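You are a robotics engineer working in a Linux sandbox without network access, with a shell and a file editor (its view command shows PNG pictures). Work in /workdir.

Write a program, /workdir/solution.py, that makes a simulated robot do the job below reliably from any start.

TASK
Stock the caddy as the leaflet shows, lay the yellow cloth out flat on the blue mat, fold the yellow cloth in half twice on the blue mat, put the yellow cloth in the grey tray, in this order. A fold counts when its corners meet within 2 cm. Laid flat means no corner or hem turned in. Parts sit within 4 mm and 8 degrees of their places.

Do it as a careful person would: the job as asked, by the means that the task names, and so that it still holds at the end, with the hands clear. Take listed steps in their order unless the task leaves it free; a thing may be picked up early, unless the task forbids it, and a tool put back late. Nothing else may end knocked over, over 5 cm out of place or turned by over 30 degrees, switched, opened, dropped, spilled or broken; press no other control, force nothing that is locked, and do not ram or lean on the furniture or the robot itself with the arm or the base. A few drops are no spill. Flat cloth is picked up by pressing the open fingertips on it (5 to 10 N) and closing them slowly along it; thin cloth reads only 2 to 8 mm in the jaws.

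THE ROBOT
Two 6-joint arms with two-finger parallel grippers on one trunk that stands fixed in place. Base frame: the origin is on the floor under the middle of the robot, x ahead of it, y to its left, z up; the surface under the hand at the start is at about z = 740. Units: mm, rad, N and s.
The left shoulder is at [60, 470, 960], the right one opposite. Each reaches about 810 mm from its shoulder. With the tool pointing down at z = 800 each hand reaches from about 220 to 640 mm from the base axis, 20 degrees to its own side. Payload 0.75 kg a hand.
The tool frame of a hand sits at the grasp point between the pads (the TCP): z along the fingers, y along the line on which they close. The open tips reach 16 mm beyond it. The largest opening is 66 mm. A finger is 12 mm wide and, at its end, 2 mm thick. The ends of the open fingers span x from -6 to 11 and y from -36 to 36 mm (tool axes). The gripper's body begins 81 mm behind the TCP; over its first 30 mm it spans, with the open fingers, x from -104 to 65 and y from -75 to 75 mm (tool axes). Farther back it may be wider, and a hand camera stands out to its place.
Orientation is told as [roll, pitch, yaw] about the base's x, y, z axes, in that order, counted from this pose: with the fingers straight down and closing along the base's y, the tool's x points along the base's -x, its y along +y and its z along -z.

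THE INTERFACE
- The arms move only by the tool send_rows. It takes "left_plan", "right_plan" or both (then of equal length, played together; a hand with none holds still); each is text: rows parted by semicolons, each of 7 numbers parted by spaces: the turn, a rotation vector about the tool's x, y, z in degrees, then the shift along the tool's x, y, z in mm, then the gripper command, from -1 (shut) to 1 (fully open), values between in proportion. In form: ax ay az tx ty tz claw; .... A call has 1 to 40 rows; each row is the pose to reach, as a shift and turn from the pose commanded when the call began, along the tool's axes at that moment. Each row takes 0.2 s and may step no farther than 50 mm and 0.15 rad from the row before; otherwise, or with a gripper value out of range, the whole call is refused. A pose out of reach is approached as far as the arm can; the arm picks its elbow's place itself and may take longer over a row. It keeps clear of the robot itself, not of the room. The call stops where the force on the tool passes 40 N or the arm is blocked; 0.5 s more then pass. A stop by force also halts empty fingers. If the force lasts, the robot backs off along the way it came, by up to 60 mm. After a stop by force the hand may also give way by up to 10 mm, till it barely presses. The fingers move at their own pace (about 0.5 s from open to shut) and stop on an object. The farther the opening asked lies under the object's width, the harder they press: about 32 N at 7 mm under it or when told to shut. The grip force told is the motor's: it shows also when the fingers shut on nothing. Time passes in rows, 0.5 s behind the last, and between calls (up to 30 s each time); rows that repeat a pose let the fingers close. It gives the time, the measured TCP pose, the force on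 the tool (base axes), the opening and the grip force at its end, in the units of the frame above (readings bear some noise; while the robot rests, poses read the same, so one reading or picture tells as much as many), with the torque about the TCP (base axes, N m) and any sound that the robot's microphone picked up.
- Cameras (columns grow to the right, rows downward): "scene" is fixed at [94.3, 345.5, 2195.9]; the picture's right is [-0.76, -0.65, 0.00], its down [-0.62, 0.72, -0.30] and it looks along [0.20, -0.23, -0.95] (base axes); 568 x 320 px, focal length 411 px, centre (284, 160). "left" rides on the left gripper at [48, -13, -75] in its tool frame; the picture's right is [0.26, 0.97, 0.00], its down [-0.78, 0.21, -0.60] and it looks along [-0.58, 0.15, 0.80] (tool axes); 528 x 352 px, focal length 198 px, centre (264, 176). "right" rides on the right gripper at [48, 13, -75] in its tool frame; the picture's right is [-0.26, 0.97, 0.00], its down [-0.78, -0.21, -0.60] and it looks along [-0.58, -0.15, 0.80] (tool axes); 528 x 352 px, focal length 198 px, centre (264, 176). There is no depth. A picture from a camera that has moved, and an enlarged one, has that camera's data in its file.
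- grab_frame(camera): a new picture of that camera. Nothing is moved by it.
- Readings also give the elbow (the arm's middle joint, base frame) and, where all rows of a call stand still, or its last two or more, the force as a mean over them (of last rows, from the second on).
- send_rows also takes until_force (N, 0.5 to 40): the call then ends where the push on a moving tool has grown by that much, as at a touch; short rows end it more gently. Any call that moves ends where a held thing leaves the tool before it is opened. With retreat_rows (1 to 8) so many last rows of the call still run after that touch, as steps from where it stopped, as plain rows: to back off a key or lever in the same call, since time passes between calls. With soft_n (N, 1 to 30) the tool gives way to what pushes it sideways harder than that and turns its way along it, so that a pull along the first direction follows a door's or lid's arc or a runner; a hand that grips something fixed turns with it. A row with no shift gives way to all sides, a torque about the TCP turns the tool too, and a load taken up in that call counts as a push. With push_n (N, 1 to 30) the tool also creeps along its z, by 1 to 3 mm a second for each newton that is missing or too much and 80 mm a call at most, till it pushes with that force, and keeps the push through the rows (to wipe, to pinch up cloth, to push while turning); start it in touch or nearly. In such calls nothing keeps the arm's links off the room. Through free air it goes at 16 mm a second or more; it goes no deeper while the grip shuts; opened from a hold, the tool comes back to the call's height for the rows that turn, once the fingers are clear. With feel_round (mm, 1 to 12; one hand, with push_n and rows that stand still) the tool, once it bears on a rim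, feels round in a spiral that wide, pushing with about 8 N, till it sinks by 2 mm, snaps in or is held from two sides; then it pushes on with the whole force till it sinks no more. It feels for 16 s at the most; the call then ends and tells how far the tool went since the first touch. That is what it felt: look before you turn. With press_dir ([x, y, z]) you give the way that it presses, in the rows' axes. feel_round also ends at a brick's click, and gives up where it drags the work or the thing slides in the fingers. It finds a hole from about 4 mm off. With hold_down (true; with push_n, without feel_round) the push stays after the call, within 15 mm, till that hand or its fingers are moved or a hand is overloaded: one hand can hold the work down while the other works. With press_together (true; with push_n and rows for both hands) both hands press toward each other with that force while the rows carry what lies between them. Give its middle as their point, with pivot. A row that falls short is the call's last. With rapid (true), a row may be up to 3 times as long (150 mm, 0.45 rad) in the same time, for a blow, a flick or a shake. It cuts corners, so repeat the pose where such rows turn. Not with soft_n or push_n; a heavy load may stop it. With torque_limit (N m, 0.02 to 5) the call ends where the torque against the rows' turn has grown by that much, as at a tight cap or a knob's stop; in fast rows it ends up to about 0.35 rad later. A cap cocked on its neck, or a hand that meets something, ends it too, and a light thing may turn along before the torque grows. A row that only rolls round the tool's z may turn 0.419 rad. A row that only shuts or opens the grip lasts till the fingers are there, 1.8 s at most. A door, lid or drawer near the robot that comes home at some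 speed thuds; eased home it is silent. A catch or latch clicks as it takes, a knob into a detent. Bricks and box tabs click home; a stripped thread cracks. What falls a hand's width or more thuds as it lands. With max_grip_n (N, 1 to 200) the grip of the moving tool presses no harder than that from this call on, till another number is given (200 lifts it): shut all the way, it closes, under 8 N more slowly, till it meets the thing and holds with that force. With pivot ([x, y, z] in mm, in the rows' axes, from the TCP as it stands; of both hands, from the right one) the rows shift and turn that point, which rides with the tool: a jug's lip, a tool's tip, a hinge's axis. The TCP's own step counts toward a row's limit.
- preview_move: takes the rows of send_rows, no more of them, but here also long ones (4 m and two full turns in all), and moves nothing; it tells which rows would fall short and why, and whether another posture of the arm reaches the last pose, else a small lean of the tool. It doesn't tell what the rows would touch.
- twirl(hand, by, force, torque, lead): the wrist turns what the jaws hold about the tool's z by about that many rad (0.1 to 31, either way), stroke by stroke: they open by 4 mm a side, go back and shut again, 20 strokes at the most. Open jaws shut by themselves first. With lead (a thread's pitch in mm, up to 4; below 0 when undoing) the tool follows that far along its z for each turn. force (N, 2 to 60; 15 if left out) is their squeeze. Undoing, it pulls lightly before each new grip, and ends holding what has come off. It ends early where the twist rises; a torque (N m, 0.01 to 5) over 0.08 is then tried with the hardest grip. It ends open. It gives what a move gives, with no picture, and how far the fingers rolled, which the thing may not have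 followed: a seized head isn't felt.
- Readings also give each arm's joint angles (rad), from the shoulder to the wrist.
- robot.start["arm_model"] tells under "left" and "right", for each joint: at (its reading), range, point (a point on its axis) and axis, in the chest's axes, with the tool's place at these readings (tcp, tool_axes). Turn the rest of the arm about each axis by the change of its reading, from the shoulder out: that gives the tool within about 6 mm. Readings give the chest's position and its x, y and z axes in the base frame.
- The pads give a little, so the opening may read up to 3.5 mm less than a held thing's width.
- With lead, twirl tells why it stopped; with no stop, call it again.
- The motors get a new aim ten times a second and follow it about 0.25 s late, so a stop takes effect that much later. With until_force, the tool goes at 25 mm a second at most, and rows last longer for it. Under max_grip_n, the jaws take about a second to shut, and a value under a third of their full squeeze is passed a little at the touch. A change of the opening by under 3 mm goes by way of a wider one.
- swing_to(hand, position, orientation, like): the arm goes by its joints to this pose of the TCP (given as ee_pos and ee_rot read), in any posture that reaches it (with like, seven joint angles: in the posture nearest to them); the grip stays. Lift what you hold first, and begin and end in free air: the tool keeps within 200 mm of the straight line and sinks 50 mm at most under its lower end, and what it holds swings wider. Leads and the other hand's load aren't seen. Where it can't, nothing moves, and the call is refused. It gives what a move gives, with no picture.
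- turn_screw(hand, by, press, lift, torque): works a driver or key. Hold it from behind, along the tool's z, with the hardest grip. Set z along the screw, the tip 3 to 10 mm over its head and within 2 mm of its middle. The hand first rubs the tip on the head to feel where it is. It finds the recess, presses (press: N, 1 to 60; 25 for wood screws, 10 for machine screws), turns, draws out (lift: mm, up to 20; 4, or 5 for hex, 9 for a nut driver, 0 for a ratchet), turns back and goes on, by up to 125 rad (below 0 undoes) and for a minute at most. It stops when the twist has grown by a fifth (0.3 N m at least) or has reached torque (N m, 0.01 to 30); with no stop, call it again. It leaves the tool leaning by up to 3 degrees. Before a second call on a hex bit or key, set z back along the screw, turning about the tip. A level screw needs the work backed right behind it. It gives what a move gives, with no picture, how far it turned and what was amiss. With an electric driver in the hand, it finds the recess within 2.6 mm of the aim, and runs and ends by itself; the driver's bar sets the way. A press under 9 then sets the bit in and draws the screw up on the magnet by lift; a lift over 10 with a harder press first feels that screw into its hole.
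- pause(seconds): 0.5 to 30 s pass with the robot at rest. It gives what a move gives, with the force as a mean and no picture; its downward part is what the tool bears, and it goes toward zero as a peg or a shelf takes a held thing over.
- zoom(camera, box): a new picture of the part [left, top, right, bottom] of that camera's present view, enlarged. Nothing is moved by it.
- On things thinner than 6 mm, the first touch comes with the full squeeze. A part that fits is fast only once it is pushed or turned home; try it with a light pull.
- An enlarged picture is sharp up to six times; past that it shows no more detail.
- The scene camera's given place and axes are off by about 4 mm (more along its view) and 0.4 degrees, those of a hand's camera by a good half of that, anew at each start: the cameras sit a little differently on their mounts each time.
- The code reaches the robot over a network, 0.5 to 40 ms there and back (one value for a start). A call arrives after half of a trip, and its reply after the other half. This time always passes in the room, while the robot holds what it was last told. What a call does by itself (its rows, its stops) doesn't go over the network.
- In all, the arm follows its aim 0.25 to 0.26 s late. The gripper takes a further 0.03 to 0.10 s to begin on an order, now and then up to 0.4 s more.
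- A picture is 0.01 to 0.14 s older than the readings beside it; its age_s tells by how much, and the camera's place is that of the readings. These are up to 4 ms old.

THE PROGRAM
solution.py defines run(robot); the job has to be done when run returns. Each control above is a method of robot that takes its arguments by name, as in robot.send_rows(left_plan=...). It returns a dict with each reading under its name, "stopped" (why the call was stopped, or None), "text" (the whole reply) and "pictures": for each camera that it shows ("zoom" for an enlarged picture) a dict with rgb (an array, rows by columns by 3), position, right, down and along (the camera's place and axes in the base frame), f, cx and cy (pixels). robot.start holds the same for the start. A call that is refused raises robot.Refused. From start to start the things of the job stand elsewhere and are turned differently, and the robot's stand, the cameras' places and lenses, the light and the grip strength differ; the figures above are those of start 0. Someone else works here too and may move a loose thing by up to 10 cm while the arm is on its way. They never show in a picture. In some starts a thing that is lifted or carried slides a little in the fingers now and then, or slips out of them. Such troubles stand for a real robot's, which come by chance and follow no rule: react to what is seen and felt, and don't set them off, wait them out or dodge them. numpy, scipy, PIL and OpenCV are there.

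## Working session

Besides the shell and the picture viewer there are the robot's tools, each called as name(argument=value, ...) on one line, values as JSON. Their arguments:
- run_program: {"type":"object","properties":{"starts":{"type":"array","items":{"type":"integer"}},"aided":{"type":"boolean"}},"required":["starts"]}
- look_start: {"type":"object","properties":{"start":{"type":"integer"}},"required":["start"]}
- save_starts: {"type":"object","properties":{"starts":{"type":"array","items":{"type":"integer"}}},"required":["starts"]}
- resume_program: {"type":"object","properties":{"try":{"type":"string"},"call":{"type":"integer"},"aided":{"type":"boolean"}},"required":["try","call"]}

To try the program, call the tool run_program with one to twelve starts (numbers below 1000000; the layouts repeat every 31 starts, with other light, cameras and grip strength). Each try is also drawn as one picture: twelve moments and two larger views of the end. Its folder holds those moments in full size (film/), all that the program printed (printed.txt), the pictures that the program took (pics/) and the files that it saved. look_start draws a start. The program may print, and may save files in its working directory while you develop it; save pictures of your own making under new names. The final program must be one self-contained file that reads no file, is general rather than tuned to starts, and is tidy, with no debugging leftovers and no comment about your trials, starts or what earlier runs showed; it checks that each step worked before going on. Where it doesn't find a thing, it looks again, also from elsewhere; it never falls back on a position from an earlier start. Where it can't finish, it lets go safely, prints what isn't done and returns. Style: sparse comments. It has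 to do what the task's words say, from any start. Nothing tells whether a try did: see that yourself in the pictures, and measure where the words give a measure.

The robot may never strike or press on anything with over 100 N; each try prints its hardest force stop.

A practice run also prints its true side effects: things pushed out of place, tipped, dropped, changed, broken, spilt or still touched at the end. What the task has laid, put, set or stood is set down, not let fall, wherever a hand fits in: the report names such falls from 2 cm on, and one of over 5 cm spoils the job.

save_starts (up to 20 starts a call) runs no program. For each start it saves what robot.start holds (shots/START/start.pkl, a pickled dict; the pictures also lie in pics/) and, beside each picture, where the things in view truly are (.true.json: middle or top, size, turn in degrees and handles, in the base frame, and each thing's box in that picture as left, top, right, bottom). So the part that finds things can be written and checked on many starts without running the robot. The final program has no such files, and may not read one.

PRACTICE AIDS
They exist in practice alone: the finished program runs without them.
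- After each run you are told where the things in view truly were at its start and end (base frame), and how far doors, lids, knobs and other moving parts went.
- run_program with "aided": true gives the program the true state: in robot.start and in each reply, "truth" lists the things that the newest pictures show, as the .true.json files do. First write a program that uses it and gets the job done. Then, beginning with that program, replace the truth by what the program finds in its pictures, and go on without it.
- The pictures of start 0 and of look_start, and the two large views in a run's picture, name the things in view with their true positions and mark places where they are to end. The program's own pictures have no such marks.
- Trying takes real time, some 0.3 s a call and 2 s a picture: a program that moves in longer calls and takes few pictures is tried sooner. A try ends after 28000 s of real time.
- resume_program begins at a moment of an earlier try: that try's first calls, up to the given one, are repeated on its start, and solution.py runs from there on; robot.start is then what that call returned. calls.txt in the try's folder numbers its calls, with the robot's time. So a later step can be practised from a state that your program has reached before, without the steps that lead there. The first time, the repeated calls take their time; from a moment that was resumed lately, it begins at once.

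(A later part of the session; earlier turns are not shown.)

```bash
cd /workdir && cat src/cloth.py
```

```text
# ---------------------------------------------------------------- the cloth

SIDE = 280.
PRESS = 13.
SLIGHT_TURNS = [(angle, 60 * abs(angle)) for angle in np.arange(-.3, .31, .1)]
DIAGONALS = np.array([[1., 1.], [-1., 1.], [-1., -1.], [1., -1.]])


def turned(points, angle):
    return np.asarray(points, float) @ rot(0, 0, angle)[:2, :2].T


def polygon(corners):
    return np.linspace(corners, np.roll(corners, 1, 0), 6, endpoint=False).reshape(-1, 2)


def plan_view(view, middle, half):
    """The bench points of a millimetre grid and their colour classes, 0 where they are hidden."""
    steps, world = np.arange(-half, half), view.world
    xy = np.stack(np.meshgrid(steps, steps), -1) + np.round(middle)
    classes = view.read(view.classes, view.project(np.dstack([xy, np.full(xy.shape[:2], MAT_TOP + 3)])))
    for thing in [world.caddy] + world.parts:
        shade = shadow(view.pose()[:3, 3], apply(thing.pose, thing.hull(3)))
        cv2.fillConvexPoly(classes, cv2.convexHull(np.int32(shade - xy[0, 0])), 0)
    return xy, classes


def shadow(eye, X):
    return eye[:2] + (X - eye)[:, :2] * (eye[2] - TABLE) / np.maximum(eye[2] - X[:, 2:], 5)


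class Shape:
    """The cloth's outline on the bench, anticlockwise, a point each millimetre."""

    def __init__(self, views, middle, half):
        classes = 0
        for view in views:
            xy, shown = plan_view(view, middle, half)
            classes = np.where(classes, classes, shown)
        self.rgb = views[0].read(views[0].rgb, views[0].project(np.dstack([xy, 0 * shown + MAT_TOP + 3])))  # DEV
        mask = np.uint8((classes == YELLOW) & (xy[..., 0] > PLINTH[0] - 40))
        mask = cv2.morphologyEx(mask, cv2.MORPH_CLOSE, np.ones((3, 3), np.uint8))
        contours = cv2.findContours(mask, cv2.RETR_EXTERNAL, cv2.CHAIN_APPROX_NONE)[0]
        contour = max(contours, key=cv2.contourArea, default=None)
        self.origin, self.area = xy[0, 0], 0 if contour is None else cv2.contourArea(contour)
        self.found = self.area > 5000
        if not self.found:
            return
        self.mask = cv2.fillPoly(0 * mask, [contour], 1)
        u, v = contour[::-1, 0].T
        unseen = cv2.dilate(np.pad(np.uint8(classes == 0)[1:-1, 1:-1], 1, constant_values=1), np.ones((7, 7), np.uint8))
        self.hidden = xy[v, u][unseen[v, u] > 0]
        points = np.mean([np.roll(np.c_[u, v], k, 0) for k in range(-2, 3)], 0) + self.origin
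        run = np.r_[0, np.cumsum(norm(np.diff(points, axis=0)))]
        self.points = np.array([np.interp(np.arange(run[-1]), run, c) for c in points.T]).T
        middle, _, angle = cv2.minAreaRect(np.float32(self.points))
        self.middle, self.angle = np.array(middle), wrap(np.radians(angle), np.pi / 2)
        self.ends = (self.points @ turned(DIAGONALS, self.angle).T).argmax(0)
        self.quad = self.points[self.ends]
        self.sides = norm(np.roll(self.quad, -1, 0) - self.quad)

    def point(self, i):
        return self.points[np.asarray(i) % len(self.points)]

    def corner(self, k):
        """Where the two sides that meet at this end of the outline cross, and the way inward from there."""
        lines = [cv2.fitLine(np.float32(self.point(self.ends[k] + s * np.arange(22, 85))), cv2.DIST_L1, 0, .01, .01).ravel()
                 for s in (1, -1)]
        normals = np.array([perp(line[:2]) for line in lines])
        xy = np.linalg.lstsq(normals, [n @ line[2:] for n, line in zip(normals, lines)], rcond=None)[0]
        return xy, unit(sum(unit(line[2:] - xy) for line in lines))

    def covers(self, xy):
        u, v = np.moveaxis(np.clip(np.int32(xy - self.origin), 0, len(self.mask) - 1), -1, 0)
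        return self.mask[v, u] > 0

    def inward(self, i):
        return perp(unit(self.point(i + 22) - self.point(i - 22)))

    def angles(self, span):
        """The inner angle at each point in degrees, between the points that far before and after it."""
        after, before = (np.roll(self.points, k, 0) - self.points for k in (-span, span))
        return np.degrees(heading(before.T) - heading(after.T)) % 360

    def vertices(self):
        angles = (self.angles(12) + self.angles(25)) / 2
        least = np.min([np.roll(angles, k) for k in range(-15, 16)], 0)
        return np.flatnonzero((angles == least) & (angles < 145))

    def grip(self, i, extra=0.):
        """Squeezed along its diagonal, cloth shears instead of rising, so a square corner is taken along a hem."""
        angle, inward = self.angles(25)[i], self.inward(i)
        xy = self.point(i) + (np.interp(angle, [45, 80, 105, 130], [17, 13, 13, 15]) + extra) * inward
        opening = min(OPEN, np.interp(angle, [100, 130], [30, 56]) + 2 * extra)
        if 70 < angle < 115:
            return Grip(self, xy, [turned(inward, a) for a in (-.8, .8)], opening)
        return Grip(self, xy, [inward], opening, 1.2)

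    def is_flat(self):
        return (self.area > (.97 * SIDE) ** 2 and self.sides.min() > .94 * SIDE
                and self.angles(14)[self.ends].max() < 116)

    def hem_likeness(self, i, j):
        """How much the outline from i on to j looks like one whole hem between two corners."""
        chord = self.point(j) - self.point(i)
        between = self.point(np.arange(i, j if j > i else j + len(self.points))) - self.point(i)
        bulge = (between @ -perp(unit(chord))).max()
        short = SIDE - 8 - norm(chord)
        angles = self.angles(25)[[i, j]]
        corners = .3 + .7 * np.exp(-((angles - 90) / np.where(angles > 90, 22, 45)) ** 2)
        return np.exp(-(short / (45 if short > 0 else 18)) ** 2 - (bulge / 30) ** 2) * corners.prod()


class Grip:
    """Where and how wide the fingertips take the cloth; they close across one of `ways`, give or take `slack`."""

    def __init__(self, shape, xy, ways, opening, slack=.45, step=np.zeros(2)):
        self.shape, self.xy, self.ways, self.opening, self.slack, self.step = shape, xy, ways, opening, slack, step


def edge_grip(shape, edge, inward, deep, thickness, slack=.3):
    """One finger stands on the bench before the edge; the other, raised by the cloth, gathers it from `deep` within."""
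    return Grip(shape, edge + (deep - PAR['out']) / 2 * inward, [perp(inward)], deep + PAR['out'], slack, thickness * inward)


def attitude(T, turn=0.):
    """The tool's yaw and its lean as a level rotation vector, after a further turn about the upright."""
    lean = unit(np.cross(-UP, T[:3, 2])) * np.arccos(np.clip(-T[2, 2], -1, 1))
    return np.array([heading(rot(-lean) @ T[:3, 1]) - np.pi / 2 + turn, *turned(lean[:2], turn)])


def posed(fingertips, angles):
    return drawn_back(pose(fingertips, rot(*angles[1:], 0) @ rot(0, 0, angles[0]) @ DOWN), TIP)


def above(plan, height):
    return {arm: [shifted(T, height * UP)] for arm, (_, T) in plan.items()}


class Handler(Worker):
    """Pinches, carries and lays cloth."""

    def __init__(self, body, world):
        super().__init__(body, world)
        self.arms = [body.left, body.right]

    def travel_both(self, poses, **options):
        for arm in poses:
            arm.trim *= .5
        ways = {arm: self.way_to(arm, T) for arm, T in poses.items()}
        return self.body.follow(ways, **{'speed': 230., **options})

    def out_of_sight(self, arm, area):
        """A pose in which the arm hides little of these bench points from the scene camera."""
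        eye = np.array(self.body.robot.start['pictures']['scene']['position'])

        def cost(T):
            hidden = cKDTree(shadow(eye, np.vstack(arm.shape(T, OPEN)))).query(area)[0] < 45
            return hidden.sum() + norm(T[:3, 3] - arm.goal[:3, 3]) / 200

        places = [arm.shoulder[:2] + distance * toward(np.sign(arm.shoulder[1]) * turn)
                  for turn in np.arange(0, 1.3, .3) for distance in (270, 400, 520)]
        return min((arm.pointing(at(xy, HIGH - 40)) for xy in places if -760 < xy[1] < 850), key=cost)

    def see(self, middle=None, half=290):
        """The cloth's shape, from the scene camera and, where that does not show it, from the hands."""
        world, middle = self.world, self.world.mat.xy if middle is None else middle
        area = middle + np.mgrid[-1:1:11j, -1:1:11j].reshape(2, -1).T * (half - 90)
        self.travel_both({arm: self.out_of_sight(arm, area) for arm in self.arms})
        for wider in (0, 110, 330):
            views = [world.zoom('scene', at(middle, TABLE) + ring(12) * (half + wider))]
            shape = Shape(views, middle, half + wider)
            if shape.found and norm(shape.points - middle).max() < half + wider - 6:
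                break
        for arm in self.arms[::-1]:
            if not shape.found or len(shape.hidden) > 3:
                out = (shape.hidden.mean(0) if shape.found else middle) - arm.shoulder[:2]
                p = at(arm.shoulder[:2] + unit(out) * np.clip(norm(out) - 20, 260, 490), HIGH + 20)
                back = arm.goal
                self.travel(arm, arm.pointing(p, lean=-.2), opening=OPEN)
                views.append(world.look(arm.side))
                shape = Shape(views, middle, half + wider)
                self.travel(arm, back)
        show(self, shape)  # DEV
        if not shape.found:
            raise Failed('the yellow cloth was not found')
        return shape

    @staticmethod
    def apart(poses, gap):
        a, b = (np.vstack(arm.shape(T, gap, 1)) for arm, T in poses.items())
        return cKDTree(a).query(b, distance_upper_bound=60)[0].min()

    def touching(self, grip, yaw, lean):
        z = self.world.ground(grip.xy) + max(10 * np.sin(lean), -6 * np.sin(lean)) + norm(grip.step) / 2
        tilt = rot(at(-perp(grip.step) / grip.opening, 0))
        return drawn_back(pose(at(grip.xy, z), tilt) @ leaning((0, 0, 0), yaw, lean), TIP)

    def pinch_options(self, arm, grip):
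        """Poses with both fingertips on the bench that close across the grip, cheapest first."""
        options, bearing = [], arm.bearing(grip.xy)
        offs, leans = np.arange(-grip.slack, grip.slack + .01, .15), np.arange(-.8, .81, .1)
        for way, side, off, lean in itertools.product(grip.ways, (0, np.pi), offs, leans):
            spin = wrap(heading(way) + side + off - bearing)
            T = self.touching(grip, bearing + spin, lean)
            if arm.reaches(T) and arm.joints(T)[4] > .4 and self.room(arm, T, grip.opening) > 5:
                options.append((T, 4 * abs(off) + 14 * off ** 2 + abs(spin) + (spin / 2) ** 6 + 3 * abs(lean) + 10 * lean ** 2))
        return sorted(options, key=lambda o: o[1])

    def plan_pinch(self, grips):
        """The cheapest way to take the grips, as {arm: (grip, pose)}, with the hands clear of each other."""
        if len(grips) == 1:
            choices = [(cost, {arm: (grips[0], T)}) for arm in self.arms for T, cost in self.pinch_options(arm, grips[0])[:1]]
            return min(choices, key=lambda c: c[0], default=(0, None))[1]
        best, plan = np.inf, None
        for pair in (grips, grips[::-1]):
            chord = unit(pair[0].xy - pair[1].xy)
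            options = [self.pinch_options(arm, grip) for arm, grip in zip(self.arms, pair)] if chord[1] > -.3 else [[]]
            if not all(options):
                continue
            left, right = ([cKDTree(np.vstack(arm.shape(T, grip.opening, 1))) for T, _ in own]
                           for arm, grip, own in zip(self.arms, pair, options))
            costs = np.add.outer(*([cost for _, cost in own] for own in options))
            for i, j in zip(*np.unravel_index(costs.argsort(None)[:6000], costs.shape)):
                if costs[i, j] < best and not left[i].count_neighbors(right[j], 26):
                    best, plan = costs[i, j], {arm: (grip, own[k][0]) for arm, grip, own, k in zip(self.arms, pair, options, (i, j))}
        if plan: note('plan', best, [(a.side, g.xy.round().tolist(), int(np.degrees(wrap(heading(T[:, 1]) - heading(perp(g.ways[0])), np.pi))), int(np.degrees(np.arccos(-T[2, 2] * .99999))), int(g.opening)) for a, (g, T) in plan.items()])  # DEV
        return plan

    def unmoved(self, arm, grip):
        """Whether the hand's camera shows the cloth where the scene camera did."""
        xy, classes = plan_view(self.world.look(arm.side), grip.xy, 70)
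        wrong = np.uint8(np.where(grip.shape.covers(xy), classes & GROUND > 0, classes == YELLOW))
        note('unmoved', cv2.distanceTransform(wrong, cv2.DIST_L2, 3).max())
        return cv2.distanceTransform(np.pad(wrong, 1), cv2.DIST_L2, 3).max() < 8

    def nip(self, plan):
        """Press the open fingertips on the cloth and close them slowly."""
        body, opening = self.body, max(grip.opening for grip, _ in plan.values())
        body.follow(above(plan, 28), speed=80, opening=opening)
        body.correct(*plan)
        body.follow(above(plan, 2), speed=60)
        body.press(dict.fromkeys(plan, 0 * UP), [(PRESS / 2, opening), (PRESS, opening)])
        for arm in plan: note('press', arm.side, tips(arm.tool) - tips(plan[arm][1]), arm.force[2], opening)  # DEV
        for arm in plan:
            arm.goal = shifted(arm.goal, (arm.tool[2, 3] - arm.goal[2, 3]) * UP)
        if not body.jaws(plan, 0, min(9, int(opening / 4.2)), sink=2.):
            note('STOPPED', body.reply['stopped'])
            body.jaws(plan, 0, 3, sink=1.)
        note('nipped', [arm.gap for arm in plan], [(tips(arm.tool) - tips(plan[arm][1])).round().tolist() for arm in plan], [round(float(a.tool[2, 1]), 3) for a in plan])

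    def pinch(self, plan, checked=True):
        """Take the cloth at the planned grips and lift it a little. True if every hand caught it."""
        self.travel_both({arm: way[0] for arm, way in above(plan, 55).items()}, opening=OPEN)
        if checked and not all(self.unmoved(arm, grip) for arm, (grip, _) in plan.items()):
            return False
        self.nip(plan)
        down = {arm: [shifted(arm.goal, 4 * UP)] for arm in plan}
        if self.holding(plan):
            self.body.follow({arm: [shifted(arm.goal, 20 * UP)] for arm in plan}, speed=80)
            if self.holding(plan):
                return True
        note('MISSED', [arm.gap for arm in plan])
        self.body.follow(down, speed=80)
        self.release(plan)
        return False

    @staticmethod
    def holding(arms):
        return all(arm.grips and arm.gap < 20 for arm in arms)

    def release(self, arms):
        self.body.jaws(arms, 40, 3, sink=-1.)
        self.body.follow({arm: [drawn_back(arm.goal, 50)] for arm in arms}, speed=110)

    def steer(self, paths, wanted, level=None):
        """Poses along the fingertips' paths, as near to the wanted attitudes as reach and room allow."""
        def strain(arm, off):
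            T = posed(paths[arm][k], wanted[arm][k] + off)
            q, others = arm.joints(T), {**poses, arm: T}
            excess = [(norm(drawn_back(T, WRIST)[:3, 3] - arm.shoulder) - REACH + 8) / 2, 20 * (.42 - q[4]),
                      20 * (q[4] - 1.9), 20 * (abs(q[3]) - 1.85), 20 * (abs(q[5]) - 2.8), (22 - self.room(arm, T, 20)) / 3,
                      (MAT_TOP + 16 - np.vstack(arm.shape(T, 20, 0)[2:])[:, 2].min()) / 3,
                      (30 - self.apart(others, 20)) / 4 if len(paths) > 1 else 0]
            if level is not None:
                slope = T[2, 1] * np.sign(T[:2, 1] @ level)
                excess += [20 * (PAR['slope'] - slope), 5 * (slope - PAR['slope'] - .05)]
            return np.square(np.maximum(excess, 0)).sum() + 4 * norm(off) ** 2 + 8 * norm(off - before[arm]) ** 2

        offs, ways = {}, {arm: [] for arm in paths}
        for arm in paths:
            offs[arm] = wrap(attitude(arm.goal) - wanted[arm][0])
        for k in range(len(next(iter(paths.values())))):
            before = dict(offs)
            poses = {arm: posed(paths[arm][k], wanted[arm][k] + offs[arm]) for arm in paths}
            for step, arm in itertools.product((.24, .16, .1, .06, .03), paths):
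                offs[arm] = min(offs[arm] + step * np.r_[np.zeros((1, 3)), np.eye(3), -np.eye(3)],
                                key=lambda off: strain(arm, off))
                poses[arm] = posed(paths[arm][k], wanted[arm][k] + offs[arm])
            for arm in paths:
                ways[arm].append(arm.within_reach(poses[arm]))
        note('steer room', [int(min(self.room(a, T, 20) for T in w)) for a, w in ways.items()], 'apart', min(self.apart(dict(zip(ways, Ts)), 20) for Ts in zip(*ways.values())) if len(ways) > 1 else '', 'short', [int(max(norm(tips(T) - p) for T, p in zip(w, paths[a]))) for a, w in ways.items()], 'end', [np.degrees(a).astype(int).tolist() for a in offs.values()])
        return ways

    def lead(self, paths, turn=0., upright=True, wanted=None, level=None, **options):
        """Lead the fingertips through these points, turning by `turn` in all. False if the cloth got away."""
        wanted = wanted or {arm: [attitude(arm.goal, turn * (k + 1) / len(path)) * [1, not upright, not upright]
                                  for k in range(len(path))] for arm, path in paths.items()}
        done = self.body.follow(self.steer(paths, wanted, level), **options)
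        if not done: note('STOPPED', self.body.reply['stopped'], self.body.reply['text'][:150])  # DEV
        return done and self.holding(paths)

    def hoist(self, goals, turn, upright=True):
        """Raise the cloth, and turn it as it goes, till the fingertips are at their goals."""
        now = {arm: tips(arm.goal) for arm in goals}
        begin, end = np.mean(list(now.values()), 0), np.mean(list(goals.values()), 0)
        shares = np.arange(1, 8) / 7
        return self.lead({arm: [begin + (end - begin) * [t ** 2, t ** 2, min(1, 1.25 * t)]
                                + rot(0, 0, turn * t ** 1.5) @ (p - begin) for t in shares]
                          for arm, p in now.items()}, turn, upright, speed=200, rest=1)

    def stretch(self, most):
        """Part the hands until the cloth between them is taut; how far apart they then are."""
        left, right = (tips(arm.goal) for arm in self.arms)
        middle, along, span, lags = (left + right) / 2, unit(left - right), norm(left - right), []
        while span < most and self.holding(self.arms):
            span = min(span + 14, most)
            self.lead({arm: [middle + s * along * span / 2] for arm, s in zip(self.arms, (1, -1))}, speed=60)
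            lags.append(span - norm(np.subtract(*(tips(arm.tool) for arm in self.arms))))
            if lags[-1] > min(*lags, 2) + 9:
                break
        note('stretch', span, np.array(lags))
        return norm(np.subtract(*(tips(arm.tool) for arm in self.arms))) - 5

    def lay(self, ends, way, length, drag, floor=MAT_TOP):
        """Trail the hanging cloth along `way`, sinking till the fingertips lie at their ends."""
        track = [(-length - drag, length + 12), (-length + 25, length - 35), (-.6 * length, .63 * length),
                 (-.45 * length, .46 * length), (-.3 * length, .3 * length), (-.12 * length, .1 * length), (0, 8)]
        return self.lead({arm: [at(end + s * way, floor + z) for s, z in track] for arm, end in ends.items()}, speed=140)

    def put_down(self, arms):
        """Bring whatever the hands still hold down to the mat, and let go."""
        high = [arm for arm in arms if tips(arm.goal)[2] > MAT_TOP + 30]
        holders = [arm for arm in high if arm.grips]
        if high: note('PUT DOWN', [(a.side, a.gap) for a in high])  # DEV
        for arm in high:
            if not arm.grips:
                self.release([arm])
                self.travel(arm, arm.pointing(at(arm.shoulder[:2] + [300, 0], HIGH)))
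        if holders:
            middle = np.mean([tips(arm.goal) for arm in holders], 0)
            track = [at(self.world.mat.xy + [-60, -30], middle[2]), at(self.world.mat.xy + [70, -50], MAT_TOP + 25)]
            self.lead({arm: [p + tips(arm.goal) - middle for p in np.linspace(*track, 4)] for arm in holders})
        shut = [arm for arm in arms if arm.opening == 0]
        if shut:
            self.release(shut)


class Spreader(Handler):
    def __init__(self, body, world):
        super().__init__(body, world)
        self.centre, self.angle = self.site(polygon(DIAGONALS * SIDE / 2), SLIGHT_TURNS,
                                            [[(130, 130 * s), (-130, 130 * s)] for s in (1, -1)])
        self.held, self.misses = [], 0

    def site(self, rim, angles, wrists, strict=1.):
        """The middle and turn for cloth with this rim: on the mat, clear of caddy and tray, these wrists in reach."""
        world, steps, choices = self.world, np.arange(-150, 151, 6), []
        middles = np.stack(np.meshgrid(steps, steps), -1).reshape(-1, 1, 2) + world.mat.xy
        for angle, cost in angles:
            xy = middles + turned(rim, angle)
            cost = (cost + 3 * strict * np.maximum(world.mat.beyond(xy).max(1) + 18, 0)
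                    + np.maximum(90 - world.caddy.beyond(xy).min(1), 0) ** 2 / 60
                    + np.maximum(35 - world.tray.beyond(xy).min(1), 0) ** 2 / 20 + norm(middles[:, 0] - [400, -30]) / 30)
            for arm, places in zip(self.arms, wrists):
                xy = middles + turned(places, angle)
                cost += (np.maximum(norm(xy - arm.shoulder[:2]) - 550, 0) ** 2 / 400
                         + np.maximum(PLINTH[0] + 70 - xy[..., 0], 0) ** 2 / 60
                         + np.maximum(70 - world.caddy.beyond(xy), 0) ** 2 / 100).sum(1)
            choices.append((cost.min(), middles[cost.argmin(), 0], angle))
        note('site', *min(choices, key=lambda c: c[0]))
        return min(choices, key=lambda c: c[0])[1:]

    def trail(self, plan):
        """Lift the cloth by one point and lay it out on the mat behind that point."""
        (arm,), length = plan, 1.33 * SIDE
        way = unit([.45, -1]) if arm is self.body.right else unit([1, .25])
        end = self.centre + way * (length - 135 if arm is self.body.right else 185)
        turn = np.clip(wrap(heading(-way) - heading(sum(plan[arm][0].ways))), -1.5, 1.5)
        if self.hoist({arm: at(end - way * (length + 30), MAT_TOP + length + 30)}, turn):
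            self.lay({arm: end}, way, length, 30)
        self.held = [end]

    def spread(self, plan, most, inward=None):
        """Lift the cloth by two points, draw it taut and lay it on the mat.

        Held by a hem, it must trail on its inward side, or that hem ends turned in."""
        chord = np.subtract(*(grip.xy for grip, _ in plan.values()))
        if inward is None:
            end, angle = self.site(polygon([(0, 200), (-200, 0), (0, -200)]), SLIGHT_TURNS,
                                   [[(0, 185)], [(0, -185)]], .1)
            way = toward(angle)
        else:
            angle = self.angle
            way = toward(angle) * np.sign(perp(chord) @ inward)
            end = self.centre + way * (SIDE / 2 - 14)
        along, longest = perp(toward(angle)), abs(end[0] - (PLINTH[0] + 15 if way[0] > 0 else self.world.mat.xy[0] + 200))
        if self.hoist(dict.fromkeys(plan, at(end - way * 220, MAT_TOP + SIDE + 60)), wrap(heading(along) - heading(chord))):
            span = self.stretch(most)
            length = np.interp(span, [150, 250, 370], [SIDE + 25, SIDE - 8, .75 * SIDE])
            ends = {arm: end + s * along * span / 2 for arm, s in zip(self.arms, (1, -1))}
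            self.held = list(ends.values())
            if self.holding(plan):
                self.lay(ends, way, length, np.clip(longest - length, 0, 70))

    def pairs(self, shape, doubt):
        """Pairs of outline points worth lifting, the most promising first, and whether they look like a hem."""
        rated = []
        for i, j in itertools.permutations(shape.vertices(), 2):
            fresh = np.prod([.7 if any(norm(shape.point(k) - p) < 60 for p in self.held) else 1 for k in (i, j)])
            hem, span = shape.hem_likeness(i, j), norm(shape.point(i) - shape.point(j))
            if shape.area > .38 * SIDE ** 2 and not doubt:
                rated.append((hem * fresh, i, j, True))
            if i < j and span > 150 and (doubt or shape.area < .72 * SIDE ** 2):
                rated.append((.12 * span / 400 * (fresh if len(self.held) > 1 else 1) ** .3, i, j, False))
        note('pairs', [(round(float(r[0]), 2), int(norm(shape.point(r[1]) - shape.point(r[2]))), r[3]) for r in sorted(rated, reverse=True)[:3]])
        return [r[1:] for r in sorted(rated, reverse=True)[:5]]

    def lies_well(self, shape):
        over = self.world.mat.beyond(shape.quad).max()
        note('lies', over, np.degrees(shape.angle - self.angle), shape.sides, shape.angles(14)[shape.ends], shape.middle - self.centre)
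        return over < 8 and abs(shape.angle) < .4

    def flatten(self):
        best, stuck = 0, 0
        for _ in range(12):
            shape = self.see() if self.held else self.see(self.world.mat.xy + [100, -200], 380)
            if self.lies_well(shape) and shape.is_flat():
                return shape
            stuck = 0 if shape.area > 1.08 * best or shape.area > .75 * SIDE ** 2 else stuck + (not self.misses)
            best = max(best, shape.area) if stuck < 3 else 0
            extra, plan = min(5 * self.misses, 12), None
            for i, j, hem in self.pairs(shape, stuck == 2)[self.misses // 2:] if stuck < 3 else []:
                plan = self.plan_pinch([shape.grip(i, extra), shape.grip(j, extra)])
                if plan:
                    break
            else:
                merit = norm(shape.points - shape.middle) - shape.angles(25)
                for i in np.roll(sorted(shape.vertices(), key=lambda k: -merit[k]), -(self.misses // 2)):
                    plan = plan or self.plan_pinch([shape.grip(i, extra + 3)])
            if not plan:
                raise Failed('the hands cannot get at the cloth')
            if not self.pinch(plan, checked=not self.misses):
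                self.misses += 1
                continue
            self.misses = 0
            if len(plan) == 1:
                self.trail(plan)
            else:
                self.spread(plan, SIDE - 10 if hem and shape.area > .7 * SIDE ** 2 else 1.35 * SIDE,
                            perp(shape.point(j) - shape.point(i)) if hem else None)
            self.put_down(plan)
        raise Failed('the cloth could not be laid flat')
```

```bash
cd /workdir && cat src/fold.py && cat src/logger.py && cat src/exp17.py && cat src/exp15.py && cat ex.sh
```

```text
# ---------------------------------------------------------------- folding

HALF = 141.


class Folder(Spreader):

    def lying_corner(self, arm, guess, outward):
        """Where the hand's camera shows a corner of the cloth on the mat; None if it shows none."""
        xy, classes = plan_view(self.world.look(arm.side), guess, 65)
        cloth = cv2.morphologyEx(np.uint8(classes == YELLOW), cv2.MORPH_OPEN, np.ones((3, 3), np.uint8))
        edge = xy[cloth * cv2.dilate(np.uint8(classes & GROUND > 0), np.ones((7, 7), np.uint8)) > 0]
        if len(edge) < 100:
            return None
        corner = edge[(edge @ outward).argmax()]
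        around = classes[abs(norm(xy - corner) - 10) < 2]
        return corner if (around & GROUND > 0).mean() > .4 and (around == 0).mean() < .2 and norm(corner - guess) < 55 else None

    def lying_corners(self, guesses, way, sides):
        seen = {arm: self.lying_corner(arm, guesses[arm], side + way) for arm, side in sides.items()}
        note('seen', list(seen.values()), 'guess', np.array(list(guesses.values())).round())
        misses = [seen[arm] - guesses[arm] for arm in sides if seen[arm] is not None] or [0]
        return {arm: guesses[arm] + misses[0] if seen[arm] is None else seen[arm] for arm in sides}

    @staticmethod
    def spanning(places, span):
        """The two places, drawn together or apart till the held hem is neither slack nor strained."""
        a, b = places.values()
        spare = unit(a - b) * (norm(a - b) - np.clip(norm(a - b), span - 4, span + 3)) / 2
        return dict(zip(places, (a - spare, b + spare)))

    def pinch_corners(self, plan, corners):
        """Pinch as planned beside these corners, each given with its outward direction, as the hands see them."""
        self.travel_both({arm: way[0] for arm, way in above(plan, 55).items()}, opening=OPEN)
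        for (arm, (grip, T)), (corner, inward) in zip(plan.items(), corners):
            seen = self.lying_corner(arm, corner, -inward)
            note('refine', arm.side, corner, seen)
            if seen is None or norm(seen - corner) > 16:
                if not self.unmoved(arm, grip):
                    return False
            else:
                plan[arm] = grip, shifted(T, at(.8 * (seen - corner), 0))
        return self.pinch(plan, checked=False)


    def ease_off(self, arms, way, stages):
        """Go on by these steps of (rear finger's advance, rise, opening), a row each."""
        rows = {arm: [] for arm in arms}
        for arm in arms:
            before = arm.opening
            for advance, rise, opening in stages:
                last, arm.goal = arm.joints_for(arm.goal), shifted(arm.goal, at((advance + (opening - before) / 2) * way, rise))
                q, before = arm.joints_for(arm.goal), opening
                arm.way = np.clip(arm.way + (q - last) / .003, -1, 1)
                rows[arm].append((arm.forward(q + arm.lead(q, arm.way)), opening))
        return self.body.play(rows)

    def first_fold(self, shape):
        """Let the cloth hang by its near hem, trail its lower half to the left and lay the held half back on it."""
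        body, grips, wing = self.body, [], PAR['wing1']
        for k, s in ((1, 1), (2, -1)):
            corner, inward = shape.corner(k)
            along, across = turned(inward, s * np.pi / 4), turned(inward, -s * np.pi / 4)
            grips.append(edge_grip(shape, corner + wing * across, along, PAR['d1'], PAR['t1']))
        plan = self.plan_pinch(grips)
        if not plan or not self.pinch_corners(plan, [shape.corner(1), shape.corner(2)]):
            return False
        state(self.world, plan, 'up')  # DEV
        middle, angle = self.site(polygon(DIAGONALS * [HALF, SIDE + 20] / 2), [(np.pi / 2 + a, c) for a, c in SLIGHT_TURNS],
                                  [[(-40, 130), (50, -120)], [(70, -130), (-50, 140)]])
        away, chord = toward(angle), np.subtract(*(tips(arm.goal)[:2] for arm in plan))
        span, crease, sides = norm(chord), middle + HALF / 2 * away, dict(zip(plan, (perp(away), -perp(away))))
        taken = PAR['taken1']
        length = SIDE - taken
        height = length / 2 + 14
        lying = length - height

        def through(*track, **options):
            return self.lead({arm: [at(crease + side * span / 2 - back * away, MAT_TOP + z) for back, z in track]
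                              for arm, side in sides.items()}, **options)

        if not (self.hoist(dict.fromkeys(plan, at(crease - (lying + 40) * away, MAT_TOP + length + 30)),
                           wrap(heading(perp(away)) - heading(chord)))
                and not state(self.world, plan, 'hang')  # DEV
                and through((lying + 40, length + 12), (lying - 15, length - 25), (lying - 79, length - 80),
                            (0, height), speed=120)):
            return False
        body.correct(*plan, share=.6)
        if not through((.25 * height, .8 * height), (.45 * height, .6 * height), speed=100):
            return False
        state(self.world, plan, 'mid')  # DEV
        corners = {arm: crease - HALF * away + side * (span / 2 + wing) for arm, side in sides.items()}
        for track in PAR['tracks1']:
            body.correct(*plan, share=.6)
            corners = self.lying_corners(corners, -away, sides)
            ends = self.spanning({arm: corners[arm] + (taken - PAR['more1']) * away - wing * side for arm, side in sides.items()}, span)
            if not self.lead({arm: [at(end + short * away, MAT_TOP + z) for short, z in track] for arm, end in ends.items()},
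                             level=-away, speed=70):
                return False
            state(self.world, plan, 'z%d' % track[-1][1]); note('aim', *ends.values())  # DEV
        self.ease_off(plan, -away, PAR['off1'])
        state(self.world, plan, 'off')  # DEV
        self.release(plan)
        return True

    def second_fold(self, shape):
        """Let the strip hang by its near end, trail its lower half away and lay the held half back on it."""
        body, deep = self.body, PAR['d']
        corners = [shape.corner(k)[0] for k in range(4)]
        near, far = dict(zip(self.arms, corners[1:3])), dict(zip(self.arms, corners[::3]))
        way = unit(sum(far.values()) - sum(near.values()))
        sides, wings, plan = dict(zip(self.arms, (perp(way), -perp(way)))), dict(zip(self.arms, PAR['wings'])), {}
        for (arm, side), lean in zip(sides.items(), PAR['lean']):
            grip = edge_grip(shape, near[arm] - wings[arm] * side, way, deep, PAR['t'])
            plan[arm] = grip, self.touching(grip, heading(side), -lean)
        note('plan2', [(a.reaches(T), int(self.room(a, T, g.opening)), g.xy.round().tolist(), a.joints(T)[3:].round(1).tolist()) for a, (g, T) in plan.items()], self.apart({a: T for a, (g, T) in plan.items()}, grip.opening))
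        if not self.pinch(plan):
            return False
        state(self.world, plan, 'up')  # DEV
        starts = {arm: tips(arm.goal)[:2] for arm in plan}
        span, length = norm(np.subtract(*starts.values())), SIDE - deep

        def through(origins, *track, **options):
            return self.lead({arm: [at(origins[arm] + on * way, MAT_TOP + z) for on, z in track] for arm in plan},
                             wanted={arm: [attitude(T)] * len(track) for arm, (_, T) in plan.items()}, **options)

        height, drag = HALF - deep + PAR['rise'], PAR['drag']
        crease = drag + length - height + 10
        if not through(starts, (20, 80), (20, 160), (5, length + 25), speed=120, rest=3):
            return False
        body.correct(*plan, share=.7)
        state(self.world, plan, 'hang')  # DEV
        if not through(starts, (10, length + 5), (35, length - 15), (35 + drag, length - PAR['lap']), speed=90):
            return False
        state(self.world, plan, 'drag'); self.world.look('right')  # DEV
        if not through(starts, (crease - 40, height + 40), (crease, height), (crease - .25 * height, .8 * height), (crease - .4 * height, .65 * height), speed=100):
            return False
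        state(self.world, plan, 'mid')  # DEV
        body.correct(*plan, share=.6)
        far = self.lying_corners({arm: starts[arm] + (crease - HALF) * way + wings[arm] * sides[arm] for arm in plan}, -way, sides)
        ends = self.spanning({arm: far[arm] + (deep + PAR['short']) * way - wings[arm] * sides[arm] for arm in plan}, span + 2)
        if not through(ends, (12, PAR['z'] + 22), (0, PAR['z']), speed=80):
            return False
        state(self.world, plan, 'end'); note('aim', *ends.values())  # DEV
        body.jaws(plan, 50, 2, sink=-4)
        state(self.world, plan, 'off'); self.world.look('right')  # DEV
        body.follow({arm: [shifted(arm.goal, 40 * UP)] for arm in plan}, speed=90)
        self.world.zoom('right', at(far[body.right], MAT_TOP) + ring(8) * 60)  # DEV
        return True

    def into_tray(self, shape):
        """Take the folded cloth by its last crease and draw it, crease first, over the rim into the tray."""
        arm, tray, deep = self.body.right, self.world.tray, PAR['tdeep']
        left, right = shape.corner(1)[0], shape.corner(2)[0]
        back, opening = perp(unit(left - right)), deep + 16
        grip = Grip(shape, (left + right) / 2 + (opening / 2 - deep) * back, [left - right], opening, .15)
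        way = max(turned([(1, 0), (0, 1), (-1, 0), (0, -1)], tray.yaw), key=lambda d: d @ (tray.xy - shape.middle))
        turn = wrap(heading(way) - heading(back))
        options = [T for T, _ in self.pinch_options(arm, grip) if arm.joints(T)[5] > 0]
        if not options or not self.pinch({arm: (grip, options[0])}):
            return False
        state(self.world, [arm], 'up'); self.world.look(arm.side)  # DEV
        start, gate, end = tips(arm.goal)[:2], tray.xy - 150 * way, tray.xy + (HALF / 2 - deep + PAR['tmore']) * way
        shares = np.arange(1, 9)[:, None] / 8
        bend = (1 - shares) ** 2 * start + 2 * shares * (1 - shares) * (gate - .7 * ((gate - start) @ way) * way) + shares ** 2 * gate
        h = PAR['th']
        if self.lead({arm: [at(p, MAT_TOP + z) for p, z in zip(bend, np.linspace(20, h, 8))]}, turn, speed=90):
            state(self.world, [arm], 'gate'); self.world.zoom('scene', at(gate, TABLE) + ring(8) * 200)  # DEV
            self.lead({arm: [at(end - 90 * way, MAT_TOP + h), at(end - 45 * way, MAT_TOP + .75 * h), at(end, MAT_TOP + 16)]}, speed=70)
        state(self.world, [arm], 'laid'); self.world.look(arm.side)  # DEV
        self.release([arm])
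        return True
import pickle as _pk, time as _tm, traceback as _tb
LOG = []
NOTES = []
def note(*a):
    NOTES.append('[%d] ' % len(LOG) + ' '.join(np.array2string(x, precision=2, suppress_small=True, max_line_width=200).replace('\n', '') if isinstance(x, np.ndarray) else '%.2f' % x if isinstance(x, float) else str(x) for x in a))
def keep(**k):
    LOG[-1].setdefault('extra', {}).update(k)
class Logged:
    def __init__(s, r):
        s._r = r; s.start = r.start; s.Refused = r.Refused
    def __getattr__(s, n):
        def f(**k):
            t = _tm.time()
            try:
                a = getattr(s._r, n)(**k)
            except s.Refused as e:
                LOG.append(dict(call=n, args=k, reply={'refused': str(e)}, real=0)); raise
            LOG.append(dict(call=n, args=k, reply={x: y for x, y in a.items() if x != 'pictures'}, real=_tm.time() - t))
            return a
        return f
def logged(main):
    def run(robot):
        t = _tm.time()
        _pk.dump({k: v for k, v in robot.start.items() if k != 'pictures'}, open('start.pkl', 'wb'))
        try:
            main(Logged(robot))
        except Exception:
            note(_tb.format_exc()); print(_tb.format_exc().split('\n')[-2])
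        note('real', _tm.time() - t, 'cpu', _tm.process_time())
        _pk.dump(LOG, open('log.pkl', 'wb')); open('notes.txt', 'w').write('\n'.join(NOTES) + '\n')
    return run
def snap(view, world, tag):
    im = np.clip(view.rgb, 0, 255).astype(np.uint8)
    im[view.classes == 0] = im[view.classes == 0] // 2 + np.uint8([70, 0, 70])
    for (x, y), g in zip(*world.debug): cv2.circle(im, (int(x * 16), int(y * 16)), 20, (0, 255, 0) if g else (255, 0, 0), -1, cv2.LINE_AA, 4)
    SNAPS.append((len(LOG), tag, im))
    if len(SNAPS) > 300: SNAPS.pop(0)
SNAPS = []
SHOWN = []
def show(k, s):
    im = np.clip(s.rgb, 0, 255).astype(np.uint8).copy()
    c = [t for t in LOG[-1]['reply'].get('truth', []) if t['name'] == 'yellow cloth']
    if c:
        C = np.array(c[0]['own_corners']); m = [t for t in k.body.robot.start['truth'] if t['name'] == 'blue mat'] or [t for t in LOG[-1]['reply']['truth'] if t['name'] == 'blue mat']
        C[:, :2] += k.world.mat.xy - m[0]['top'][:2]; s.true = C
        note('cloth', C.astype(int), c[0]['lies_open'], c[0]['top_z'], 'area', s.area ** .5, norm(C - np.roll(C, 1, 0)).astype(int))
        for j, p in enumerate(C): cv2.circle(im, tuple(int(v) for v in p[:2] - s.origin), 5, [(255, 0, 0), (0, 255, 0), (255, 0, 255), (0, 255, 255)][j], 1)
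    im = np.ascontiguousarray(im.transpose(1, 0, 2)[::-1, ::-1, ::-1])
    cv2.putText(im, str(len(LOG)), (40, 60), 0, .7, (255, 255, 255), 2)
    cv2.imwrite('top_%03d.png' % len(LOG), im)
def dump(w, name='world.pkl'):
    _pk.dump((w.x, w.P, [(t.base, t.stocked) for t in w.things], w.gains), open(name, 'wb'))
def resumed(robot, run):
    import json
    d = '/workdir/runs/' + run; now = robot.start
    robot.start = _pk.load(open(d + '/start.pkl', 'rb'))
    robot.start['pictures'] = {c: dict(json.load(open(f'{d}/pics/000_{c}.json')), rgb=cv2.imread(f'{d}/pics/000_{c}.png')) for c in ('scene', 'left', 'right')}
    b = Body(robot); w = World(b)
    w.x[:], w.P, B, w.gains = _pk.load(open(d + '/world.pkl', 'rb'))
    for t, x in zip(w.things, B): t.base, t.stocked = x if isinstance(x, tuple) else (x, False)
    b.take(robot.pause(seconds=.5))
    for a in b.arms.values(): b.swing(a, a.tool)
    return b, w, 'left_ee_pos' in now
def closeup(w, a, r=55):
    w.zoom(a.side, tips(a.tool) + ring(8) * r)
    c = [t for t in LOG[-1]['reply'].get('truth', []) if t['name'] == 'yellow cloth']
    if c:
        m = [t for t in w.body.robot.start['truth'] if t['name'] == 'blue mat']
        C = np.array(c[0]['own_corners']) + at(w.mat.xy - m[0]['top'][:2], 0) - tips(a.tool)
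        note('corner-tip', a.side, C[norm(C).argmin()].round())
def variant(first):
    import glob, os
    return sum(int(os.path.basename(d)[:3]) >= first for d in glob.glob('/workdir/runs/*') if os.path.exists(d + '/notes.txt'))
def corners(w):
    c = [t for t in LOG[-1]['reply'].get('truth', []) if t['name'] == 'yellow cloth']
    m = [t for t in w.body.robot.start['truth'] if t['name'] == 'blue mat']
    return np.array(c[0]['own_corners']) + at(w.mat.xy - m[0]['top'][:2], 0) if c else np.zeros((4, 3))
def state(w,arms,tag): note(tag,'tips',[tips(a.tool).round().astype(int).tolist() for a in arms],'C',corners(w).round().astype(int).tolist())
PAR = {}
def rep(w,tag):
    C=corners(w);D=norm(C[:,None]-C)[np.triu_indices(4,1)];note('=====',tag,np.sort(D).round())
BASE=dict(out=9,slope=0.,t1=1.6,t=2.2,wing1=14,d1=29,taken1=22,more1=-12,tracks1=[[(8,44)],[(0,28)]],off1=[(-5,0,14),(-5,0,28),(-5,0,40)],d=42,wings=(17,27),lean=(.5,.2),short=8,z=28,off=[[(0,0,16),(0,0,32),(0,0,48),(0,0,64)],[(8,0,64)]*3],tdeep=32,tmore=10,th=50)
BASE.update(d=38,rise=16,drag=60,lap=25,short=-4,z=18);VAR=[dict(),dict(drag=90,lap=45,z=28,short=2)]
@logged
def run(robot):
    PAR.update(BASE);v=VAR[variant(71)];PAR.update(v);note(v)
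    b,w,alt=resumed(robot,'032_start45');f=Folder(b,w)
    for _ in range(2):
        if f.second_fold(f.see()): break
    f.see();rep(w,'fold2')
def rep(w,tag):
    C=corners(w);D=norm(C[:,None]-C)[np.triu_indices(4,1)];note('=====',tag,np.sort(D).round())
BASE=dict(out=9,slope=0.,t1=1.6,t=2.2,wing1=14,d1=29,taken1=22,more1=-12,tracks1=[[(8,44)],[(0,28)]],off1=[(-5,0,14),(-5,0,28),(-5,0,40)],d=42,wings=(17,27),lean=(.5,.2),short=8,z=28,off=[[(0,0,16),(0,0,32),(0,0,48),(0,0,64)],[(8,0,64)]*3],tdeep=32,tmore=10,th=50)
VAR=[dict()]*29
@logged
def run(robot):
    PAR.update(BASE);PAR.update(VAR[variant(60)]);note(VAR[variant(60)])
    b,w,alt=resumed(robot,'032_start45');f=Folder(b,w)
    s=f.see();ok=f.first_fold(s);s=f.see();rep(w,'fold1')
    if not ok: return
    f.second_fold(s);s=f.see();rep(w,'fold2')
#!/bin/bash
# ex.sh runs... : notes + tops + hand pictures
cd /workdir
for r in "$@"; do grep -v -e '^\[5\] cloth' -e real -e lies runs/$r*/notes.txt; done
python3 - "$@" <<'P'
from dev import *
import sys
rows=[]
for r in sys.argv[1:]:
    d=glob.glob('runs/'+r+'*')[0];ims=[]
    for k,l in enumerate(runlog(d)):
        f=d+'/top_%03d.png'%(k+1)
        if os.path.exists(f):
            if k<6: continue
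            t=cv2.imread(f)[:,:,::-1]
            m=(t[...,0].astype(int)-t[...,2]>90);y,x=[int(np.clip(np.median(c),h,len(t)-h)) for c,h in zip(np.nonzero(m),(150,188))]
            ims.append(cv2.resize(t[y-150:y+150,x-187:x+188],(312,250),interpolation=cv2.INTER_AREA))
        elif 'file' in l: ims.append(cv2.resize(cv2.imread(l['file'])[:,44:-44,::-1],(312,250),interpolation=cv2.INTER_AREA))
        else: continue
        cv2.putText(ims[-1],str(k+1),(3,16),0,.6,(255,255,255),2)
    rows+=ims+[np.zeros((9,9,3),np.uint8)]*(-len(ims)%6)
save('v/a.png',tile(rows,6))
P
```

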